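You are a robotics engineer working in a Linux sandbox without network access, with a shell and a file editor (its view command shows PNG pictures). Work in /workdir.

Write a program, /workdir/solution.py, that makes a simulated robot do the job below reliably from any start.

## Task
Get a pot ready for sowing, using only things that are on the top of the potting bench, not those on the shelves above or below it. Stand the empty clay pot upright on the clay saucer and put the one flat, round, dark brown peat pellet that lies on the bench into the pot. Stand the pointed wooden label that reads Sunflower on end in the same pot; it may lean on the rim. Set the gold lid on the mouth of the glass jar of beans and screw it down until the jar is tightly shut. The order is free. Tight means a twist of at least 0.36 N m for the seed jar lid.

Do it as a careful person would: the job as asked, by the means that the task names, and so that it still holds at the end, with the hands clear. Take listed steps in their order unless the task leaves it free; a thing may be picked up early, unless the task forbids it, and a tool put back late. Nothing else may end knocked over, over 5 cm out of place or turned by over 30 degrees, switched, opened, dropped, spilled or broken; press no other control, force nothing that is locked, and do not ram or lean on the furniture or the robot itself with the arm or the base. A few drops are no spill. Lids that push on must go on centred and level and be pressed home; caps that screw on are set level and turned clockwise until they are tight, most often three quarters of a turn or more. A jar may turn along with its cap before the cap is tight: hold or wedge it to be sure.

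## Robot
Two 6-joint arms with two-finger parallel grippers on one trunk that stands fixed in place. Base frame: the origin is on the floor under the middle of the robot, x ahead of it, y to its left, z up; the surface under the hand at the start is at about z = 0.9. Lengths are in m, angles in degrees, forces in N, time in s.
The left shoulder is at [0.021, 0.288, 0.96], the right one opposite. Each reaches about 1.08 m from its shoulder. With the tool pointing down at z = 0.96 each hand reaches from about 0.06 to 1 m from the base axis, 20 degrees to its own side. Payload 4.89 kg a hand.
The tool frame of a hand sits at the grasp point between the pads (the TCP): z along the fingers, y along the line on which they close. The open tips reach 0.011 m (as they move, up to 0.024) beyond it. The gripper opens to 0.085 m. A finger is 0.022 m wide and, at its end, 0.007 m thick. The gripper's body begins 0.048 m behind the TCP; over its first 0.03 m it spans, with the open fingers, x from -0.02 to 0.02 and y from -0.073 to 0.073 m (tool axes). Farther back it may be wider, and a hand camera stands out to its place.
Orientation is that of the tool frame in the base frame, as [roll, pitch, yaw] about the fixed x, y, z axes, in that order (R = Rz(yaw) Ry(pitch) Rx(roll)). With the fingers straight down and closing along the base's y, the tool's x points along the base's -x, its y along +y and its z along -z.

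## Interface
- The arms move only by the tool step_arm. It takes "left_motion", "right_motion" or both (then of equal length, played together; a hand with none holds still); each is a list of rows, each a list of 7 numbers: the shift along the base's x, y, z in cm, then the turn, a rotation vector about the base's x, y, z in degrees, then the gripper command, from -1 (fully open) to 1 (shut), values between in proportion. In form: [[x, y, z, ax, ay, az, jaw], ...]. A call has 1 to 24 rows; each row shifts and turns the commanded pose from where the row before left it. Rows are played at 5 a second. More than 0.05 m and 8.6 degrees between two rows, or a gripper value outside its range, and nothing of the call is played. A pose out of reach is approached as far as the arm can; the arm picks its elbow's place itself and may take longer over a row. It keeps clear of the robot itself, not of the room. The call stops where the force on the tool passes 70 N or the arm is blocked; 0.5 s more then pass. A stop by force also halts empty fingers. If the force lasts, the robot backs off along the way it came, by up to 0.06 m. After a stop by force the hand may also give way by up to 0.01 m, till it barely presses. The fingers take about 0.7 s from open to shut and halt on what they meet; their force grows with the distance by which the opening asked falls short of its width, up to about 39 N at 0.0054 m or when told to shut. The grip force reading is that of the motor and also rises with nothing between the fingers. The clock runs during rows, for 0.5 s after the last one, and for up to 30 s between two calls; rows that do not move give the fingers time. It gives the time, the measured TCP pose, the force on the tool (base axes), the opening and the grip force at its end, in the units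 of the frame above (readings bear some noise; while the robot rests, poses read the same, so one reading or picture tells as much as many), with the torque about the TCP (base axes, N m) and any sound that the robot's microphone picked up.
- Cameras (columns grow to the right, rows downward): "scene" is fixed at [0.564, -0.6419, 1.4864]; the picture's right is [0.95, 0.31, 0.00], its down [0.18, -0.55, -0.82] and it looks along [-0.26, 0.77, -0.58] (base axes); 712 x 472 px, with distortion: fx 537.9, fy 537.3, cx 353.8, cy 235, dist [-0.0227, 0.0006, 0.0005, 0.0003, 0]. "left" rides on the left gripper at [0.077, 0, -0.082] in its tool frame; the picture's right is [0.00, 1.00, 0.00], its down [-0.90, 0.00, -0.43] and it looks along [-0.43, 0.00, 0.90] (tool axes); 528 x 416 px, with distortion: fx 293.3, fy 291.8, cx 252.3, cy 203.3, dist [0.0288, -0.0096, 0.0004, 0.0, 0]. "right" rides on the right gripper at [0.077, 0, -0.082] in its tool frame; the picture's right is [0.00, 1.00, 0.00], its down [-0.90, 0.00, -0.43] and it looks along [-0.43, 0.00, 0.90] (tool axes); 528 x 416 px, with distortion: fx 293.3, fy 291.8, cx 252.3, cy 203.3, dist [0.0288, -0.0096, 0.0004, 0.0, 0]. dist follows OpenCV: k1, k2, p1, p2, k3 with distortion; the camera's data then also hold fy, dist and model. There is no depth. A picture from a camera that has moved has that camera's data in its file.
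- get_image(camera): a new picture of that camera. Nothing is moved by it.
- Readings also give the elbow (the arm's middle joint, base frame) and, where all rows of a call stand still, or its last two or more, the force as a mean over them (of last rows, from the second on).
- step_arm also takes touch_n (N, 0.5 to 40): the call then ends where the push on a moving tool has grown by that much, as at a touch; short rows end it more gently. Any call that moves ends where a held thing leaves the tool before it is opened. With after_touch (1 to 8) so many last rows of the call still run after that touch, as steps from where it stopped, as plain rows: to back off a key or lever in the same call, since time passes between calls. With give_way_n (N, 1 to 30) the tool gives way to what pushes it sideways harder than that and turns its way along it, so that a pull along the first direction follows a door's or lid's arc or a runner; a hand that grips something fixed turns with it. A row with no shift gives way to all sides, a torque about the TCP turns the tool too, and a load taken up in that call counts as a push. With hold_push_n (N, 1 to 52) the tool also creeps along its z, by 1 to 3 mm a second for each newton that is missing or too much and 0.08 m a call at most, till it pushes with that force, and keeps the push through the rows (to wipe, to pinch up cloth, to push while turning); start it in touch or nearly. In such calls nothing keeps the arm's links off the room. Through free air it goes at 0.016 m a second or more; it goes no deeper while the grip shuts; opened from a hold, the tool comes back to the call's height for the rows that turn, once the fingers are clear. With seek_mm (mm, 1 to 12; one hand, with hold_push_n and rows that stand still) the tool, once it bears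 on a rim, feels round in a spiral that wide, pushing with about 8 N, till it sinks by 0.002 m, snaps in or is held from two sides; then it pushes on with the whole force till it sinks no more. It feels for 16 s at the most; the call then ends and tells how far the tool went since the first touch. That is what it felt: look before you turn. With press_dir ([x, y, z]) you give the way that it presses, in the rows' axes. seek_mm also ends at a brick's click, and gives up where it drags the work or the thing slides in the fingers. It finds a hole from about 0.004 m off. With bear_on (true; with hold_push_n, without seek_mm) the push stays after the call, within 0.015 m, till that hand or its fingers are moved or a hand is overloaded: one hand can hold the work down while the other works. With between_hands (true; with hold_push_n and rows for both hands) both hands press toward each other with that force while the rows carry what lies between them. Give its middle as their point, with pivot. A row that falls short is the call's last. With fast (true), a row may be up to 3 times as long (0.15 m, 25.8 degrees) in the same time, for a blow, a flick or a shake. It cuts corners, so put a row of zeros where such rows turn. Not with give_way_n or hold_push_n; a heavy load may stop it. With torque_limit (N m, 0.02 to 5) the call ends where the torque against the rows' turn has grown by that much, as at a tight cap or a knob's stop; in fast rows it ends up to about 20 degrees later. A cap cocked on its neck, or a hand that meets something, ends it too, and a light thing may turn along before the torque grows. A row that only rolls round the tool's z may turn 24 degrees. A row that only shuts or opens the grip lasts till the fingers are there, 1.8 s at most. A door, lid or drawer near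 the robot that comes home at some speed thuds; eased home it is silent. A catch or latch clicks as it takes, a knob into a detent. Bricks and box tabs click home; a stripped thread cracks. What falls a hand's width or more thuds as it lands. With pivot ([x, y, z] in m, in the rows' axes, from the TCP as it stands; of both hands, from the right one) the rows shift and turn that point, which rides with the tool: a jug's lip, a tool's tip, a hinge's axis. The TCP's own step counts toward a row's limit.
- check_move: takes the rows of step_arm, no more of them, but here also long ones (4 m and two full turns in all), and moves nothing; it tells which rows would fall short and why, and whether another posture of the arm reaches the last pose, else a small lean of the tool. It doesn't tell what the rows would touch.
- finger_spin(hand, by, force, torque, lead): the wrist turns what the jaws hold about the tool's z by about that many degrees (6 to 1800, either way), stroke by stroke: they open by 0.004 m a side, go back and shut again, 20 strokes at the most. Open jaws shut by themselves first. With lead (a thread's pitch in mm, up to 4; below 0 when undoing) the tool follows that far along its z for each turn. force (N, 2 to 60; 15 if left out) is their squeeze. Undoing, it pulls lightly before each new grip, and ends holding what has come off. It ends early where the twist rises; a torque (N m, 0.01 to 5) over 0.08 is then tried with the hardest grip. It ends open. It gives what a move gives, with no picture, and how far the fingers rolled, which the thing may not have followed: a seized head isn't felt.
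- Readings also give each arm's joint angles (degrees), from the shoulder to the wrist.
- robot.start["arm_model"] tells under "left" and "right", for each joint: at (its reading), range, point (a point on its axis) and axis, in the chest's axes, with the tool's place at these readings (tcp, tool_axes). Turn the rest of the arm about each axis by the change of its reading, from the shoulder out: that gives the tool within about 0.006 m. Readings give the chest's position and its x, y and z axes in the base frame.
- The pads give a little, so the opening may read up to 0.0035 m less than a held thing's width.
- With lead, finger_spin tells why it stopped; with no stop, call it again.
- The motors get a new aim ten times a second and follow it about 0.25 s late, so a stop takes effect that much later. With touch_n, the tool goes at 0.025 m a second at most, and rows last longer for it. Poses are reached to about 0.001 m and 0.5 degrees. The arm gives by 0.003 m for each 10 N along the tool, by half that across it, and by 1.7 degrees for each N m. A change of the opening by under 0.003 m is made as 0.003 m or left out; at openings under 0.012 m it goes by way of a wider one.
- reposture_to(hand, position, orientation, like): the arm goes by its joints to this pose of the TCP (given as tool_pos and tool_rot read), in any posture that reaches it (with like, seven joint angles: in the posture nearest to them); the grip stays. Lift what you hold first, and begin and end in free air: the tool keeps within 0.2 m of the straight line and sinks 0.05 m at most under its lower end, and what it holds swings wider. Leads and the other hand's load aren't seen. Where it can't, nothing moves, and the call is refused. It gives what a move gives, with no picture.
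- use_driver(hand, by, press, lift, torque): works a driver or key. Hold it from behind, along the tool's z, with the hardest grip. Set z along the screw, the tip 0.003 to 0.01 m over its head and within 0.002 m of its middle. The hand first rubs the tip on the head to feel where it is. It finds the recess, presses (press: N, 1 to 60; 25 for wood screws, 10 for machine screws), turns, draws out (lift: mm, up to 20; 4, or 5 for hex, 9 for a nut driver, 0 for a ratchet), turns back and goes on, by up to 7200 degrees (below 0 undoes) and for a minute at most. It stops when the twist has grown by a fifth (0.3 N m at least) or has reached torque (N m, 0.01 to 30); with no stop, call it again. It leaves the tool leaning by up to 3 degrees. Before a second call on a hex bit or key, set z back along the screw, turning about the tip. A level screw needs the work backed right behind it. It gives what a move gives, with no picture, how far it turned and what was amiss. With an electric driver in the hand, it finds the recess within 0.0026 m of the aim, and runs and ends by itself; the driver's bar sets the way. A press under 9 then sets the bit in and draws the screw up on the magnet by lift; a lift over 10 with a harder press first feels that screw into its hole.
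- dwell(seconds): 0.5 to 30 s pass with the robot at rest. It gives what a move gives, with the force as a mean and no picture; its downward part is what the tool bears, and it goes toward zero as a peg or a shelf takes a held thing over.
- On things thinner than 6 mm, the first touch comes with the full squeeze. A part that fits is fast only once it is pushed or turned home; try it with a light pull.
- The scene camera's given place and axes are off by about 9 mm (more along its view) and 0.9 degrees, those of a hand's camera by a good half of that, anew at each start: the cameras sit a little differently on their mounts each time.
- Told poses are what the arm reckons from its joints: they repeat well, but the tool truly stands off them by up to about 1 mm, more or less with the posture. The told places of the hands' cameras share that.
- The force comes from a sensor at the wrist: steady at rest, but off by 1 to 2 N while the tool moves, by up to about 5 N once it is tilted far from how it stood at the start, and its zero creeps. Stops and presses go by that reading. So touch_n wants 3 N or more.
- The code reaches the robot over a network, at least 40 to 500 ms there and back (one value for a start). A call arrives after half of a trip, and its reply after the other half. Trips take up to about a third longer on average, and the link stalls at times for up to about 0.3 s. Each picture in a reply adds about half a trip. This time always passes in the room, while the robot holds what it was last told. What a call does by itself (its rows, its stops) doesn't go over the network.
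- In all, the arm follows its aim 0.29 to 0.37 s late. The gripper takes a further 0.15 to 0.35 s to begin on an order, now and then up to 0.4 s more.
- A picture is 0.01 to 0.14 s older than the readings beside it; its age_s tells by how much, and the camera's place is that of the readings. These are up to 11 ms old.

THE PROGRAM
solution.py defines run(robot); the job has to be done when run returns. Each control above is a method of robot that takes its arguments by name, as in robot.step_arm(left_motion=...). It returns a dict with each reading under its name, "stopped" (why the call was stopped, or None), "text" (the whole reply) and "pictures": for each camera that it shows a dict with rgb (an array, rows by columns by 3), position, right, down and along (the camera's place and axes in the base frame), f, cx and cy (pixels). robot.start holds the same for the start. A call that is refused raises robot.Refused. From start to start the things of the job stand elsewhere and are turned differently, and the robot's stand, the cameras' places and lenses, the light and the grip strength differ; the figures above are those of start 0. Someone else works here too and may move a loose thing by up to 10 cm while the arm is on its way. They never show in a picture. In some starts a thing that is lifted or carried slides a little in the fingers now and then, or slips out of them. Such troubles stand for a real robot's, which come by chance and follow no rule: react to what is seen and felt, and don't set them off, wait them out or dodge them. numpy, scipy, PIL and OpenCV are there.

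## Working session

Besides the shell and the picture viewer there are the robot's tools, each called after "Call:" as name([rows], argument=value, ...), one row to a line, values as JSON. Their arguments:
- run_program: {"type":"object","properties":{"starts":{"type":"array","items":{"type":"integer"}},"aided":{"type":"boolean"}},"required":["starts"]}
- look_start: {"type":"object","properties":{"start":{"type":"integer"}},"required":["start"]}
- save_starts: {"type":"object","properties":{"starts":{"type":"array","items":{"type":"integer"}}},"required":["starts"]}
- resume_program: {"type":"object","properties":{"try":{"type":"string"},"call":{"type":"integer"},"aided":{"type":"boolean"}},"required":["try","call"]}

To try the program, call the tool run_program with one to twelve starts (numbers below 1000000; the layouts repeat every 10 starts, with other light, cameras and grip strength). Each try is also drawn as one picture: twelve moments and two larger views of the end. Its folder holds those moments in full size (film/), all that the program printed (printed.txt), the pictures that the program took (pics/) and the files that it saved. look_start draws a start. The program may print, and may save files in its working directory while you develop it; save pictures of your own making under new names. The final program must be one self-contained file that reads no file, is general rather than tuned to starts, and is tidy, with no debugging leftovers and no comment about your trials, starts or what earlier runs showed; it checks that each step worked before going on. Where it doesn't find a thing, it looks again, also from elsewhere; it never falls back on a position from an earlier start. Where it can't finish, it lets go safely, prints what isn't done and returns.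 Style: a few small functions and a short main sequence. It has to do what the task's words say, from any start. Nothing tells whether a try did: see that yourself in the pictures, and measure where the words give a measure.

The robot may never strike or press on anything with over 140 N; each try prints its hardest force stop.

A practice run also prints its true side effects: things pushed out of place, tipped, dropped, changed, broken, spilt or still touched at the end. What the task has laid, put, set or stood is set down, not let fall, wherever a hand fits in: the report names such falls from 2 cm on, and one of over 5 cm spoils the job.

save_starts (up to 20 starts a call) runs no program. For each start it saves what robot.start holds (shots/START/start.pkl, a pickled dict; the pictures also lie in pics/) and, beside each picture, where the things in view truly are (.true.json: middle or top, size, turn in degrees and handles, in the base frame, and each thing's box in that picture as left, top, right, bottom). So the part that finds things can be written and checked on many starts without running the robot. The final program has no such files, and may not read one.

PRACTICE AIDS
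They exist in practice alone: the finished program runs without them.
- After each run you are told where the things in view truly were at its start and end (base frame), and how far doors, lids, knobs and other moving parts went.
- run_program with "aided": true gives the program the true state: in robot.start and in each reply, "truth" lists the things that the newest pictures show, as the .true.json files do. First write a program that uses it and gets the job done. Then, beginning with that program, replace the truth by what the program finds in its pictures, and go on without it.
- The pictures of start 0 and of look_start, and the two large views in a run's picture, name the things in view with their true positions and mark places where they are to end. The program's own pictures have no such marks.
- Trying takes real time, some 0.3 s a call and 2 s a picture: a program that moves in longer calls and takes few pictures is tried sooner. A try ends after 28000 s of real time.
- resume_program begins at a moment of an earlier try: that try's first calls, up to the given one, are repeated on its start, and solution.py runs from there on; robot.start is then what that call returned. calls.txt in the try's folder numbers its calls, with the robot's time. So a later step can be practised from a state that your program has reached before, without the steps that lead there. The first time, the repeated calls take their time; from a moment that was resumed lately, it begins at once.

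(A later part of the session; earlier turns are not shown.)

```bash
cd /workdir && cut -c1-210 runs/008_start1/log.txt | grep -v "notice\|image" | sed -n '28,330p' | cut -c1-190
```

```text
> calibrate ('lid', 'saucer', 'pellet')
  #32 t52 r n8  [ 0.3397 -0.3993  1.16  ] [0.  0.4] w 0.0851 F [1.2, 0.5, -0.5] Tz 0.0 
  #33 t53 l n2  [0.3444 0.3747 1.147 ] [-9.5 -0.1] w 0.0851 F [0.3, -0.8, 0.8] Tz 0.02 
  #34 t56 l n5  [0.393  0.2057 1.0704] [-14.6   0.3] w 0.0851 F [0.5, -0.9, 0.2] Tz 0.0 
  #35 t57 l n2  [0.3975 0.2074 1.0225] [-9.9 -0.3] w 0.0851 F [0.4, -0.8, 0.7] Tz 0.01 
    = seen lid [0.3972 0.2041 0.9    0.    ] fit 1.00 seen 1.00 err [-2.8  4.1]
  #37 t59 l n2  [0.3975 0.204  0.9643] [-20.1   0.1] w 0.0851 F [-0.2, -0.4, 0.4] Tz 0.01 
    = seen lid [0.3965 0.2044 0.9    0.    ] fit 1.00 seen 1.00 err [-3.5  4.4]
  #39 t62 l n13  [0.396  0.204  1.0218] [-109.8    0.1] w 0.0851 F [0.7, -0.4, -0.3] Tz -0.01 
    = seen lid [0.4051 0.203  0.9    0.    ] fit 0.92 seen 1.00 err [5.1 3. ]
  #41 t68 l n24  [0.4034 0.2039 1.0221] [55.6  0.1] w 0.0851 F [-0.1, -0.8, -0.3] Tz 0.0 
  #42 t70 l n5  [0.4045 0.2038 1.0219] [90.2 -0. ] w 0.0851 F [-0.1, -0.2, 0.2] Tz 0.0 
    = seen lid [0.3986 0.197  0.9    0.    ] fit 0.84 seen 1.00 err [-1.4 -3. ]
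  #44 t72 l n8  [0.4296 0.2227 1.0221] [39.7 -0.1] w 0.0851 F [0.0, -1.1, -0.1] Tz -0.02 
    = seen lid [0.3971 0.2004 0.9    0.    ] fit 0.99 seen 1.00 err [-2.9  0.4]
  = [ 0.0006  0.0063 -0.004  -0.0098  0.016  -0.0006]
> shut_jar
  > plan_screwing
    = (<<run_path>.Hand object at 0x7f322f55dd30>, np.float64(-40.0), array([  0.4677,  -0.105 ,   0.955 , 110.    ,  58.    ]))
  > locate jar
    #46 t75 l n7  [ 0.524  -0.048   1.0217] [39.8  0.4] w 0.0851 F [0.3, -0.2, -0.5] Tz 0.0 
      = seen jar [ 0.4614 -0.0941  0.9     0.    ] fit 1.00 seen 0.64 err [0.4 0.9]
    #48 t76 l n1  [ 0.5208 -0.0441  1.0226] [40.3 -0.2] w 0.0851 F [0.4, -0.7, 0.3] Tz -0.01 
      = seen jar [ 0.4613 -0.0931  0.9     0.    ] fit 0.97 seen 0.67 err [0.3 1.9]
    = seen jar [ 0.4613 -0.0931  0.9     0.    ] fit 0.97 seen 0.67 err [0.3 1.9]
  > plan_screwing
    = (<<run_path>.Hand object at 0x7f322f55dd30>, np.float64(-70.0), array([ 0.46 , -0.101,  0.955, 80.   , 58.   ]))
  #50 t79 l n7  [0.3965 0.2    1.0717] [-0.1 -0. ] w 0.0851 F [0.2, 0.0, 0.3] Tz 0.01 
  > hold_jar
    #51 t83 r n15  [ 0.4474 -0.1702  0.9544] [79.8 57.8] w 0.0851 F [-0.3, 0.7, -0.3] Tz -0.03 
    #52 t86 r n15 {'touch_n': 5.0} [ 0.4595 -0.1013  0.9548] [79.6 57.9] w 0.0851 F [-0.6, 1.7, 0.1] Tz -0.09 
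    #53 t87 r n1  [ 0.4596 -0.1014  0.9548] [80.1 57.9] w 0.0851 F [-0.1, 1.3, 0.1] Tz -0.03 
    #54 t88 r n1  [ 0.4608 -0.1006  0.9556] [80.2 58.3] w 0.0851 F [-0.7, 1.1, -0.3] Tz -0.1 
    #55 t89 r n1  [ 0.4595 -0.1012  0.9546] [80.1 57.9] w 0.0851 F [-0.8, 0.3, 0.2] Tz -0.08 
    #56 t92 r n1  [ 0.4589 -0.101   0.9548] [80.1 57.9] w 0.0561 F [-0.7, 0.9, 0.1] Tz -0.15 
       * jar (0.46, -0.095, 0.9, 11.0, 0)
  > locate jar
    #57 t95 l n8  [ 0.5382 -0.0932  1.0214] [-0.1 -0.2] w 0.0851 F [0.1, -0.2, 0.4] Tz 0.0 
      = seen jar [ 0.4615 -0.093   0.9     0.    ] fit 0.87 seen 0.67 err [1.5 2. ]
    = seen jar [ 0.4615 -0.093   0.9     0.    ] fit 0.87 seen 0.67 err [1.5 2. ]
  > reach_for lid
    #59 t96 l n1  [ 0.5383 -0.0931  1.0221] [-0.  -0.1] w 0.0851 F [-0.4, -0.7, 0.6] Tz 0.0 
    > locate lid
      #60 t98 l n8  [0.3967 0.2002 1.0221] [0. 0.] w 0.0851 F [-0.5, -1.0, 0.8] Tz -0.02 
         * jar (0.461, -0.094, 0.9, 11.0, 0)
        = seen lid [0.4009 0.2003 0.9    0.    ] fit 0.97 seen 1.00 err [0.9 0.3]
      = seen lid [0.4009 0.2003 0.9    0.    ] fit 0.97 seen 1.00 err [0.9 0.3]
    > locate lid
      #62 t101 l n6  [0.4009 0.2007 0.9624] [-40.2  -0. ] w 0.0851 F [-0.5, -1.0, 0.3] Tz 0.0 
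         * jar (0.461, -0.095, 0.9, 11.0, 0)
        = seen lid [0.4011 0.2006 0.9    0.    ] fit 1.00 seen 1.00 err [1.1 0.6]
      = seen lid [0.4011 0.2006 0.9    0.    ] fit 1.00 seen 1.00 err [1.1 0.6]
    #64 t102 l n1  [0.4009 0.2008 0.9626] [-40.1  -0. ] w 0.0752 F [-0.7, -0.8, 0.4] Tz 0.02 
    #65 t103 l n2  [0.4007 0.2009 0.951 ] [-30.   -0.1] w 0.0752 F [-0.2, -1.3, 0.3] Tz 0.0 
    #66 t104 l n1  [0.4017 0.2007 0.9507] [-30.1  -0.1] w 0.0752 F [0.1, -0.8, 0.5] Tz 0.01 
    #67 t105 l n1  [0.4009 0.1999 0.9498] [-30.1   0.3] w 0.0752 F [-0.4, 0.1, -0.1] Tz 0.01 
    #68 t107 l n7 {'touch_n': 4.0} [0.4012 0.2006 0.9231] [-29.6  -0.1] w 0.0752 F [-0.6, 0.0, 0.3] Tz -0.01 
  > close_on lid
    #69 t109 l n1  [0.4012 0.2006 0.9233] [-29.6  -0.1] w 0.0578 F [-0.8, -0.1, 0.6] Tz 0.0 
       * lid (0.4, 0.2, 0.9, 180.0, 0)
  #70 t110 l n3  [0.4009 0.2006 0.9427] [-29.6  -0.1] w 0.0578 F [-0.1, -0.7, -0.2] Tz -0.03 
     * lid (0.4, 0.2, 0.919, 180.0, 0)
  > seat_lid
    #71 t113 l n7  [0.4258 0.0472 0.9417] [-45.3  -0.1] w 0.0578 F [-0.5, 0.0, -0.1] Tz 0.0 
       * jar (0.461, -0.094, 0.9, 11.0, 0)
       * lid (0.425, 0.047, 0.918, 164.0, 0)
    #72 t115 l n6  [ 0.4428 -0.0504  1.0335] [-71.9  -0. ] w 0.0578 F [0.4, 0.2, -0.4] Tz -0.01 
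       * lid (0.442, -0.05, 1.01, 138.0, 0)
    #73 t116 l n2  [ 0.4614 -0.0928  1.0217] [-70.2  -0. ] w 0.0578 F [0.1, -0.2, 0.7] Tz -0.01 
       * lid (0.461, -0.093, 0.998, 139.0, 0)
    #74 t119 l n23 {'touch_n': 4.0} [ 0.4615 -0.0929  1.0112] [-70.2  -0.1] w 0.0578 F [0.4, -0.6, 1.5] Tz 0.01 stopped in row 14 (left hand): the force on the tool changed by as much as was
       * lid (0.461, -0.093, 0.988, 139.0, 0)
    #75 t129 l n5 {'hold_push_n': 8, 'seek_mm': 5} [ 0.4635 -0.0936  1.005 ] [-69.9   0.1] w 0.0571 F [-0.9, -0.9, 0.4] Tz 0.0 stopped in row 5 (left hand): it sank and bears again, or is he
       * jar (0.462, -0.094, 0.9, 12.0, 1)
       * lid (0.462, -0.094, 0.981, 139.0, 1)
    > release [np.float64(0.4635), np.float64(-0.0936), 0.9815, 0.0]
      #76 t130 l n1  [ 0.4636 -0.0937  1.0051] [-69.9   0.1] w 0.0683 F [0.4, -0.7, 0.3] Tz 0.0 
  > screw_down
    #77 t131 l n1  [ 0.4636 -0.0937  1.0045] [-69.9   0.1] w 0.0683 F [0.6, -0.2, 2.1] Tz -0.01 
    #78 t132 l n1  [ 0.4635 -0.0937  1.0043] [-70.    0.1] w 0.0683 F [0.1, 0.5, 2.5] Tz -0.01 
    #79 t134 l n1  [ 0.4633 -0.0937  1.0054] [-70.1  -0.1] w 0.0571 F [-1.5, -0.4, 2.5] Tz -0.02 
    #80 t135 l n3  [ 0.4633 -0.0937  1.0054] [-76.9   0. ] w 0.0571 F [-0.5, -0.7, 2.6] Tz 0.05 
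       * lid (0.462, -0.094, 0.981, 132.0, 1)
    #81 t136 l n3  [ 0.4633 -0.0937  1.0053] [-83.9   0.1] w 0.0571 F [0.0, -0.4, 2.6] Tz 0.06 
       * lid (0.462, -0.094, 0.981, 125.0, 1)
    #82 t138 l n3  [ 0.4633 -0.0936  1.0052] [-90.9   0.1] w 0.0571 F [-0.7, -0.4, 3.2] Tz 0.06 
       * lid (0.462, -0.094, 0.981, 118.0, 1)
    #83 t139 l n3  [ 0.4632 -0.0937  1.0051] [-97.9   0.2] w 0.0571 F [-0.1, -0.5, 5.2] Tz 0.06 
       * lid (0.462, -0.094, 0.981, 111.0, 1)
    #84 t140 l n3  [ 0.4633 -0.0935  1.0051] [-105.     0.2] w 0.0571 F [0.2, -2.8, 2.9] Tz 0.05 
       * lid (0.462, -0.094, 0.981, 104.0, 1)
    #85 t141 l n3  [ 0.4633 -0.0938  1.0049] [-112.1    0.1] w 0.0571 F [-0.4, 0.2, 5.3] Tz 0.04 
       * lid (0.462, -0.094, 0.981, 97.0, 1)
    #86 t143 l n3  [ 0.4632 -0.0939  1.0047] [-119.3    0.2] w 0.0571 F [0.4, -0.4, 5.5] Tz 0.05 
       * lid (0.462, -0.094, 0.981, 90.0, 1)
    #87 t144 l n3  [ 0.4634 -0.0937  1.0047] [-126.2    0.2] w 0.0571 F [-0.5, -2.2, 3.6] Tz 0.06 
       * lid (0.462, -0.094, 0.981, 83.0, 1)
    #88 t145 l n3  [ 0.4632 -0.0939  1.0046] [-133.2   -0. ] w 0.0571 F [-0.4, -0.6, 6.8] Tz 0.06 
       * lid (0.462, -0.094, 0.981, 76.0, 1)
    #89 t146 l n3  [ 0.4634 -0.094   1.0045] [-140.1    0.1] w 0.0571 F [-0.2, -0.7, 6.0] Tz 0.05 
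       * lid (0.462, -0.094, 0.981, 69.0, 1)
    #90 t148 l n1  [ 0.4631 -0.0936  1.0043] [-140.1    0.2] w 0.0683 F [-0.4, 0.6, -0.2] Tz -0.02 
       * jar (0.462, -0.095, 0.9, 12.0, 1)
       * lid (0.463, -0.094, 0.981, 69.0, 1)
    #91 t151 l n11  [ 0.4634 -0.0929  1.0029] [-70.   -0.1] w 0.0683 F [-0.9, 2.3, 2.2] Tz -0.11 
       * lid (0.462, -0.095, 0.981, 69.0, 1)
    #92 t152 l n1  [ 0.4638 -0.0935  1.0027] [-70.1  -0.2] w 0.0683 F [-1.0, 3.4, 2.1] Tz -0.14 
    #93 t153 l n1  [ 0.4639 -0.094   1.004 ] [-70.   -0.3] w 0.0683 F [0.1, 2.3, 1.0] Tz -0.1 
    #94 t154 l n1  [ 0.4633 -0.0944  1.0053] [-69.8   0. ] w 0.0581 F [-3.1, 2.5, 5.7] Tz -0.07 
       * lid (0.462, -0.095, 0.981, 69.0, 0)
    #95 t156 l n3  [ 0.4634 -0.0943  1.0052] [-76.7   0.1] w 0.0581 F [-3.3, 1.9, 5.8] Tz 0.05 
       * lid (0.462, -0.095, 0.981, 62.0, 1)
    #96 t157 l n3  [ 0.4633 -0.0943  1.0051] [-83.8   0.1] w 0.0581 F [-1.3, 1.0, 4.8] Tz 0.05 
       * lid (0.462, -0.095, 0.981, 55.0, 0)
    #97 t158 l n3  [ 0.4637 -0.0944  1.0051] [-90.4   0.1] w 0.0581 F [-3.3, 2.2, 4.7] Tz 0.04 
       * lid (0.463, -0.095, 0.98, 49.0, 1)
    #98 t160 l n3  [ 0.4636 -0.0944  1.005 ] [-97.4  -0.1] w 0.0581 F [-2.1, 1.3, 4.5] Tz 0.04 
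       * lid (0.463, -0.095, 0.98, 42.0, 1)
    #99 t161 l n3  [ 0.4637 -0.0943  1.0049] [-104.8    0.1] w 0.0581 F [-2.3, 1.7, 4.6] Tz 0.07 
       * lid (0.463, -0.095, 0.98, 34.0, 1)
    #100 t162 l n3  [ 0.4635 -0.0943  1.0048] [-111.6    0.1] w 0.0581 F [-1.1, 0.7, 6.3] Tz 0.05 
       * lid (0.462, -0.094, 0.98, 27.0, 1)
    #101 t163 l n3  [ 0.4636 -0.0943  1.0048] [-118.6    0.1] w 0.0581 F [-1.9, 0.5, 6.7] Tz 0.06 
       * lid (0.463, -0.095, 0.98, 20.0, 1)
    #102 t165 l n3  [ 0.4635 -0.0946  1.0047] [-125.6    0.2] w 0.0581 F [-3.6, 1.1, 7.6] Tz 0.05 
       * lid (0.463, -0.095, 0.98, 14.0, 1)
    #103 t166 l n3  [ 0.4632 -0.0944  1.0046] [-132.6    0.1] w 0.0581 F [-0.7, 0.5, 6.5] Tz 0.06 
       * lid (0.462, -0.094, 0.98, 6.0, 1)
    #104 t167 l n3  [ 0.4633 -0.0945  1.0045] [-139.7    0.1] w 0.0581 F [-0.6, 0.5, 7.1] Tz 0.06 
       * lid (0.462, -0.095, 0.98, -1.0, 1)
    #105 t169 l n1  [ 0.4628 -0.0937  1.0044] [-139.6    0.2] w 0.0677 F [-1.3, 1.2, -0.3] Tz -0.01 
       * lid (0.463, -0.094, 0.98, 0.0, 1)
    #106 t172 l n10  [ 0.4643 -0.0937  1.0014] [-70.6  -0.2] w 0.068 F [-1.2, 5.6, 3.2] Tz -0.24 
       * jar (0.462, -0.095, 0.9, 12.0, 0)
       * lid (0.462, -0.095, 0.98, 0.0, 0)
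    #107 t172 l n1  [ 0.4637 -0.0932  1.0023] [-69.7  -0. ] w 0.068 F [-0.4, 4.2, 2.2] Tz -0.19 
       * jar (0.462, -0.095, 0.9, 12.0, 1)
       * lid (0.462, -0.095, 0.98, 0.0, 1)
    #108 t173 l n1  [ 0.4644 -0.0942  1.0029] [-70.1  -0.2] w 0.0677 F [-0.1, 3.9, 1.6] Tz -0.18 
    #109 t175 l n1  [ 0.4635 -0.0945  1.0044] [-69.9  -0. ] w 0.0581 F [-2.0, 2.4, 4.9] Tz -0.07 
       * lid (0.463, -0.095, 0.98, 0.0, 1)
    #110 t176 l n3  [ 0.4636 -0.0945  1.0043] [-76.5   0. ] w 0.0581 F [-3.3, 2.5, 6.9] Tz 0.05 
       * lid (0.463, -0.095, 0.98, -6.0, 1)
    #111 t178 l n3  [ 0.4635 -0.0945  1.0043] [-78.8   0.2] w 0.0581 F [-3.9, 1.9, 7.0] Tz 0.02 
       * lid (0.463, -0.095, 0.98, -9.0, 0)
    #112 t179 l n3  [ 0.4633 -0.0945  1.0041] [-85.7   0.2] w 0.0581 F [-2.2, 2.1, 6.7] Tz 0.06 
       * jar (0.462, -0.095, 0.9, 12.0, 0)
       * lid (0.462, -0.095, 0.98, -16.0, 0)
    #113 t180 l n3  [ 0.4637 -0.0945  1.0042] [-87.7   0.2] w 0.0581 F [-2.8, 2.1, 4.4] Tz 0.05 
       * jar (0.462, -0.095, 0.9, 12.0, 1)
       * lid (0.463, -0.095, 0.98, -18.0, 1)
    #114 t181 l n3  [ 0.4637 -0.0946  1.0042] [-89.6  -0. ] w 0.0581 F [-3.7, 1.9, 5.0] Tz 0.06 
       * lid (0.463, -0.095, 0.98, -20.0, 1)
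    #115 t183 l n3  [ 0.4634 -0.0944  1.0041] [-91.8   0.2] w 0.0581 F [-1.1, 2.0, 4.0] Tz 0.06 
       * jar (0.462, -0.095, 0.9, 12.0, 0)
       * lid (0.462, -0.095, 0.98, -22.0, 0)
    #116 t184 l n3  [ 0.4637 -0.0945  1.0041] [-93.6   0.2] w 0.0581 F [-2.7, 2.4, 4.4] Tz 0.06 
       * jar (0.462, -0.095, 0.9, 12.0, 1)
       * lid (0.463, -0.095, 0.98, -23.0, 1)
    #117 t185 l n3  [ 0.4636 -0.0944  1.0041] [-95.5   0.2] w 0.0581 F [-1.8, 0.9, 4.0] Tz 0.05 
       * lid (0.463, -0.095, 0.98, -25.0, 1)
    #118 t186 l n3  [ 0.4638 -0.0945  1.0041] [-97.8   0.1] w 0.0581 F [-2.9, 1.9, 5.0] Tz 0.05 
       * lid (0.463, -0.095, 0.98, -28.0, 1)
    #119 t188 l n3  [ 0.4634 -0.0943  1.004 ] [-99.5   0.3] w 0.0581 F [-2.1, 1.5, 4.2] Tz 0.04 
       * lid (0.463, -0.095, 0.98, -29.0, 0)
    #120 t189 l n3  [ 0.4637 -0.0944  1.004 ] [-101.7    0.2] w 0.0581 F [-3.3, 1.8, 4.8] Tz 0.05 
       * lid (0.463, -0.095, 0.979, -32.0, 1)
    #121 t190 l n3  [ 0.4636 -0.0944  1.004 ] [-103.7    0.2] w 0.0581 F [-1.5, 1.0, 4.1] Tz 0.05 
       * lid (0.463, -0.095, 0.979, -34.0, 1)
    #122 t192 l n3  [ 0.4633 -0.0944  1.0039] [-105.6    0.1] w 0.0581 F [-1.9, 0.7, 4.6] Tz 0.05 
       * jar (0.462, -0.095, 0.9, 12.0, 0)
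       * lid (0.462, -0.095, 0.98, -35.0, 0)
    #123 t193 l n3  [ 0.4638 -0.0945  1.004 ] [-107.6    0.2] w 0.0581 F [-3.2, 1.9, 5.4] Tz 0.04 
       * jar (0.462, -0.095, 0.9, 12.0, 1)
       * lid (0.463, -0.095, 0.979, -38.0, 1)
    #124 t194 l n3  [ 0.4637 -0.0944  1.0039] [-109.6    0.2] w 0.0581 F [-2.9, 1.8, 4.5] Tz 0.03 
       * lid (0.463, -0.095, 0.979, -39.0, 1)
    #125 t195 l n3  [ 0.4636 -0.0944  1.0039] [-111.5    0.2] w 0.0581 F [-1.9, 0.7, 4.6] Tz 0.05 
       * lid (0.463, -0.095, 0.979, -41.0, 1)
    #126 t196 l n3  [ 0.4638 -0.0945  1.0039] [-113.3    0.2] w 0.0581 F [-3.5, 1.8, 4.5] Tz 0.06 
       * lid (0.463, -0.095, 0.979, -43.0, 1)
    #127 t198 l n3  [ 0.4636 -0.0944  1.0039] [-115.8    0.3] w 0.0581 F [-2.6, 1.3, 4.5] Tz 0.05 
       * lid (0.463, -0.095, 0.979, -46.0, 1)
    #128 t199 l n3  [ 0.4638 -0.0945  1.0039] [-117.5    0.3] w 0.0581 F [-3.9, 2.2, 4.7] Tz 0.05 
       * lid (0.463, -0.095, 0.979, -47.0, 1)
    #129 t200 l n3  [ 0.4637 -0.0944  1.0041] [-119.8    0.3] w 0.0581 F [-1.7, 0.3, 3.7] Tz 0.05 
       * lid (0.463, -0.095, 0.979, -50.0, 1)
    #130 t202 l n3  [ 0.4638 -0.0945  1.0041] [-121.5    0.3] w 0.0581 F [-3.7, 1.9, 4.0] Tz 0.05 
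       * lid (0.463, -0.095, 0.979, -51.0, 1)
    #131 t203 l n3  [ 0.4634 -0.0943  1.004 ] [-123.6    0.2] w 0.0581 F [-1.6, 0.7, 3.8] Tz 0.06 
       * lid (0.462, -0.095, 0.979, -53.0, 1)
    #132 t204 l n3  [ 0.4637 -0.0944  1.0041] [-125.4    0.3] w 0.0581 F [-2.6, 1.7, 5.0] Tz 0.05 
       * lid (0.463, -0.095, 0.979, -55.0, 1)
    #133 t205 l n3  [ 0.4636 -0.0943  1.004 ] [-127.6    0.3] w 0.0581 F [-1.6, 1.4, 4.9] Tz 0.06 
       * lid (0.463, -0.095, 0.979, -57.0, 1)
    #134 t207 l n3  [ 0.4638 -0.0944  1.004 ] [-129.4    0.3] w 0.0581 F [-2.8, 2.7, 4.6] Tz 0.05 
       * lid (0.463, -0.095, 0.979, -59.0, 1)
    #135 t208 l n3  [ 0.4636 -0.0944  1.004 ] [-131.7    0.3] w 0.0581 F [-2.1, 1.4, 4.6] Tz 0.05 
       * lid (0.463, -0.095, 0.979, -61.0, 1)
    #136 t209 l n3  [ 0.4638 -0.0945  1.004 ] [-133.7    0.3] w 0.0581 F [-3.6, 2.4, 4.8] Tz 0.05 
       * lid (0.463, -0.095, 0.979, -63.0, 1)
    #137 t210 l n3  [ 0.4637 -0.0944  1.0039] [-135.5    0.3] w 0.0581 F [-1.4, 1.8, 3.8] Tz 0.04 
       * lid (0.463, -0.095, 0.979, -65.0, 1)
    #138 t212 l n3  [ 0.4636 -0.0945  1.0039] [-137.8    0.2] w 0.0581 F [-1.4, 1.1, 4.3] Tz 0.05 
       * lid (0.463, -0.095, 0.979, -68.0, 1)
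    #139 t213 l n3  [ 0.4638 -0.0945  1.0039] [-139.5    0.3] w 0.0581 F [-4.0, 2.6, 5.3] Tz 0.05 
       * lid (0.463, -0.095, 0.979, -69.0, 1)
    #140 t215 l n1  [ 0.4633 -0.0939  1.0037] [-139.4    0.3] w 0.0683 F [-1.6, 1.2, -0.3] Tz -0.01 
       * lid (0.463, -0.094, 0.979, -69.0, 1)
    #141 t218 l n10  [ 0.4637 -0.0936  1.0022] [-70.9  -0.2] w 0.0686 F [-1.5, 4.2, 2.1] Tz -0.21 
       * lid (0.462, -0.095, 0.979, -69.0, 1)
    #142 t220 l n1  [ 0.4634 -0.0947  1.004 ] [-70.4  -0.2] w 0.0578 F [-3.5, 3.9, 6.3] Tz -0.08 
       * jar (0.462, -0.095, 0.9, 12.0, 0)
       * lid (0.463, -0.095, 0.979, -68.0, 0)
    #143 t221 l n3  [ 0.4634 -0.0946  1.0039] [-77.   -0.1] w 0.0578 F [-3.3, 2.7, 6.2] Tz 0.04 
       * lid (0.463, -0.095, 0.979, -74.0, 0)
    #144 t222 l n3  [ 0.4635 -0.0948  1.0039] [-79.3  -0.4] w 0.0578 F [-3.4, 1.4, 7.2] Tz 0.05 
       * lid (0.463, -0.095, 0.979, -77.0, 0)
    #145 t223 l n3  [ 0.4635 -0.0947  1.0039] [-80.9  -0.2] w 0.0578 F [-3.1, 3.2, 7.0] Tz 0.04 
       * lid (0.463, -0.095, 0.979, -78.0, 0)
    #146 t225 l n3  [ 0.4635 -0.0946  1.0038] [-83.3  -0.2] w 0.0578 F [-3.7, 3.3, 7.5] Tz 0.05 
       * lid (0.463, -0.095, 0.979, -81.0, 0)
    #147 t226 l n3  [ 0.4635 -0.0947  1.0038] [-85.4  -0.3] w 0.0578 F [-2.4, 2.1, 7.5] Tz 0.03 
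       * lid (0.463, -0.095, 0.979, -83.0, 0)
    #148 t227 l n3  [ 0.4635 -0.0947  1.0038] [-87.1  -0.2] w 0.0578 F [-4.1, 2.7, 7.2] Tz 0.04 
       * lid (0.463, -0.095, 0.979, -84.0, 0)
    #149 t228 l n3  [ 0.4637 -0.0947  1.0038] [-89.4  -0.2] w 0.0578 F [-3.0, 2.2, 7.0] Tz 0.05 
       * lid (0.463, -0.095, 0.979, -87.0, 0)
    #150 t230 l n3  [ 0.4635 -0.0948  1.0037] [-91.4  -0.3] w 0.0578 F [-3.2, 2.0, 6.4] Tz 0.04 
       * lid (0.463, -0.095, 0.979, -89.0, 0)
    #151 t231 l n3  [ 0.4636 -0.0947  1.0037] [-93.3  -0.2] w 0.0578 F [-2.7, 1.9, 7.6] Tz 0.04 
       * lid (0.463, -0.095, 0.979, -91.0, 0)
    #152 t232 l n3  [ 0.4636 -0.0946  1.0037] [-95.3  -0.1] w 0.0578 F [-3.0, 2.5, 7.2] Tz 0.05 
       * lid (0.463, -0.095, 0.979, -93.0, 0)
    #153 t234 l n3  [ 0.4635 -0.0946  1.0037] [-97.2  -0.1] w 0.0578 F [-1.4, 1.2, 6.0] Tz 0.05 
       * lid (0.463, -0.095, 0.979, -95.0, 0)
    #154 t235 l n3  [ 0.4633 -0.0946  1.0036] [-99.3  -0.2] w 0.0578 F [-2.1, 1.5, 6.8] Tz 0.02 
       * lid (0.462, -0.095, 0.979, -97.0, 0)
    #155 t236 l n3  [ 0.4636 -0.0947  1.0036] [-101.    -0.2] w 0.0578 F [-2.8, 1.9, 6.8] Tz 0.06 
       * lid (0.463, -0.095, 0.979, -98.0, 0)
    #156 t237 l n3  [ 0.4637 -0.0947  1.0036] [-103.3   -0.2] w 0.0578 F [-3.4, 2.0, 6.7] Tz 0.05 
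       * lid (0.463, -0.095, 0.979, -101.0, 0)
    #157 t238 l n3  [ 0.4633 -0.0945  1.0035] [-105.4   -0.1] w 0.0578 F [-1.4, 1.2, 6.3] Tz 0.05 
       * lid (0.462, -0.095, 0.979, -103.0, 0)
    #158 t240 l n3  [ 0.4636 -0.0946  1.0036] [-107.    -0.1] w 0.0578 F [-2.9, 2.5, 7.1] Tz 0.08 
       * lid (0.463, -0.095, 0.979, -104.0, 0)
    #159 t241 l n3  [ 0.4634 -0.0946  1.0035] [-109.2   -0.1] w 0.0578 F [-3.1, 1.4, 7.1] Tz 0.14 
       * lid (0.463, -0.095, 0.979, -107.0, 0)
    #160 t242 l n3  [ 0.4637 -0.0947  1.0036] [-111.2   -0.1] w 0.0578 F [-3.2, 2.2, 7.3] Tz 0.21 
       * lid (0.463, -0.095, 0.979, -109.0, 0)
    #161 t244 l n3  [ 0.4636 -0.0946  1.0035] [-113.    -0.1] w 0.0578 F [-3.4, 1.9, 6.3] Tz 0.16 
       * lid (0.463, -0.095, 0.979, -110.0, 0)
    #162 t245 l n3  [ 0.4634 -0.0945  1.0035] [-114.9   -0.1] w 0.0578 F [-2.3, 1.2, 6.6] Tz 0.3 
       * lid (0.462, -0.095, 0.979, -112.0, 0)
    #163 t246 l n3  [ 0.4637 -0.0946  1.0035] [-116.5   -0.1] w 0.0578 F [-3.0, 1.4, 6.5] Tz 0.32 
       * lid (0.463, -0.095, 0.979, -114.0, 0)
    #164 t247 l n3  [ 0.4637 -0.0946  1.0035] [-118.6   -0.1] w 0.0578 F [-3.2, 1.1, 7.0] Tz 0.39 
       * lid (0.463, -0.095, 0.979, -116.0, 0)
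    #165 t249 l n1  [ 0.4635 -0.0944  1.0037] [-118.7   -0. ] w 0.0683 F [0.3, -0.9, 0.1] Tz -0.01 
       * jar (0.462, -0.094, 0.9, 12.0, 1)
       * lid (0.462, -0.094, 0.979, -115.0, 1)
    = 259.0
  #166 t250 l n2  [ 0.4642 -0.0948  1.0186] [-119.8   -0.1] w 0.0683 F [-1.1, -0.5, 0.0] Tz -0.01 
  #167 t251 l n1  [ 0.4642 -0.0948  1.0185] [-119.8   -0.1] w 0.0851 F [-1.2, -0.6, -0.3] Tz -0.01 
  #168 t253 r n1  [ 0.4604 -0.1006  0.9551] [80.2 58.2] w 0.0848 F [-0.4, 1.0, 0.4] Tz -0.08 
     * jar (0.461, -0.095, 0.9, 12.0, 0)
     * lid (0.461, -0.095, 0.979, -115.0, 0)
  #169 t254 r n5  [ 0.4476 -0.1695  0.9591] [80.3 58.2] w 0.0848 F [-0.2, 2.5, 0.4] Tz -0.08 
  #170 t255 r n1  [ 0.4477 -0.1693  0.9591] [80.3 58.1] w 0.0848 F [0.0, 2.1, 0.6] Tz -0.03 
> stand_pot
  #171 t260 l n18  [0.3394 0.4002 1.1608] [ 0.1 -0.2] w 0.0851 F [-0.2, -0.6, 0.6] Tz -0.02 
  > reach_for pot
    #172 t261 r n1  [ 0.4479 -0.1696  0.959 ] [80.3 58.1] w 0.0848 F [-0.2, 1.3, 0.4] Tz -0.03 
    > locate pot
      #173 t263 r n7  [ 0.389  -0.1586  1.0428] [84.2 13.6] w 0.0848 F [0.9, 0.8, -0.6] Tz 0.02 
      #174 t264 r n2  [ 0.3618 -0.1562  1.0376] [75.  12.6] w 0.0848 F [0.7, 0.8, -0.1] Tz 0.01 
      #175 t265 r n2  [ 0.3218 -0.1503  1.0226] [80.  -0.1] w 0.0848 F [1.0, 1.2, 0.1] Tz 0.03 
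         * pot (0.34, -0.203, 0.9, -51.0, 0)
        = seen pot [ 0.3394 -0.2034  0.9     0.    ] fit 1.00 seen 1.00 err [-0.6 -0.4]
      #177 t266 r n2  [ 0.3387 -0.2039  1.0209] [80.   0.2] w 0.0848 F [0.7, 0.8, 1.0] Tz 0.01 
        = seen pot [ 0.34   -0.2035  0.9     0.    ] fit 1.00 seen 1.00 err [ 0.  -0.5]
      = seen pot [ 0.34   -0.2035  0.9     0.    ] fit 1.00 seen 1.00 err [ 0.  -0.5]
    > locate pot
      #179 t268 r n1  [ 0.3402 -0.2029  1.0064] [80.  -0.1] w 0.0848 F [0.9, 0.7, 0.9] Tz -0.01 
        = seen pot [ 0.3401 -0.2035  0.9     0.    ] fit 0.98 seen 0.83 err [ 0.1 -0.5]
      = seen pot [ 0.3401 -0.2035  0.9     0.    ] fit 0.98 seen 0.83 err [ 0.1 -0.5]
    #181 t269 r n1  [ 0.3402 -0.2029  1.0065] [80. -0.] w 0.0848 F [0.6, 0.7, 1.0] Tz -0.01 
    #182 t270 r n1  [ 0.34   -0.204   0.9942] [80. -0.] w 0.0848 F [0.8, 0.4, 1.2] Tz 0.05 
    #183 t271 r n1  [ 0.3401 -0.2039  0.994 ] [80.   0.1] w 0.0848 F [1.2, 0.6, 0.4] Tz 0.01 
    #184 t271 r n1  [ 0.3407 -0.203   0.9938] [80. -0.] w 0.0848 F [0.8, 0.2, 0.7] Tz 0.01 
    #185 t274 r n7 {'touch_n': 4.0} [ 0.3402 -0.2036  0.9656] [80.  -0.4] w 0.0848 F [1.3, 0.7, 0.3] Tz 0.02 
  > square_grip
    > close_on pot
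      #186 t275 r n1  [ 0.34   -0.2033  0.9666] [80.  -0.5] w 0.0696 F [0.8, 2.0, 2.9] Tz 0.01 
         * pot (0.341, -0.204, 0.9, -41.0, 0)
    > release [np.float64(0.34), np.float64(-0.2033), np.float64(0.9006000000000001), 0.0]
      #187 t276 r n1  [ 0.3399 -0.2039  0.9654] [80.  0.] w 0.0851 F [0.9, 0.5, 0.3] Tz 0.03 
         * pot (0.34, -0.204, 0.9, -41.0, 0)
    #188 t277 r n1  [ 0.3402 -0.203   0.9668] [76.6 -0.7] w 0.0851 F [0.3, 0.4, 0.7] Tz 0.02 
    > close_on pot
      #189 t279 r n1  [ 0.3402 -0.203   0.967 ] [76.6 -0.7] w 0.0696 F [0.5, 0.4, 1.8] Tz 0.01 
         * pot (0.341, -0.204, 0.9, -42.0, 0)
    > release [np.float64(0.3402), np.float64(-0.203), np.float64(0.901), 0.0]
```

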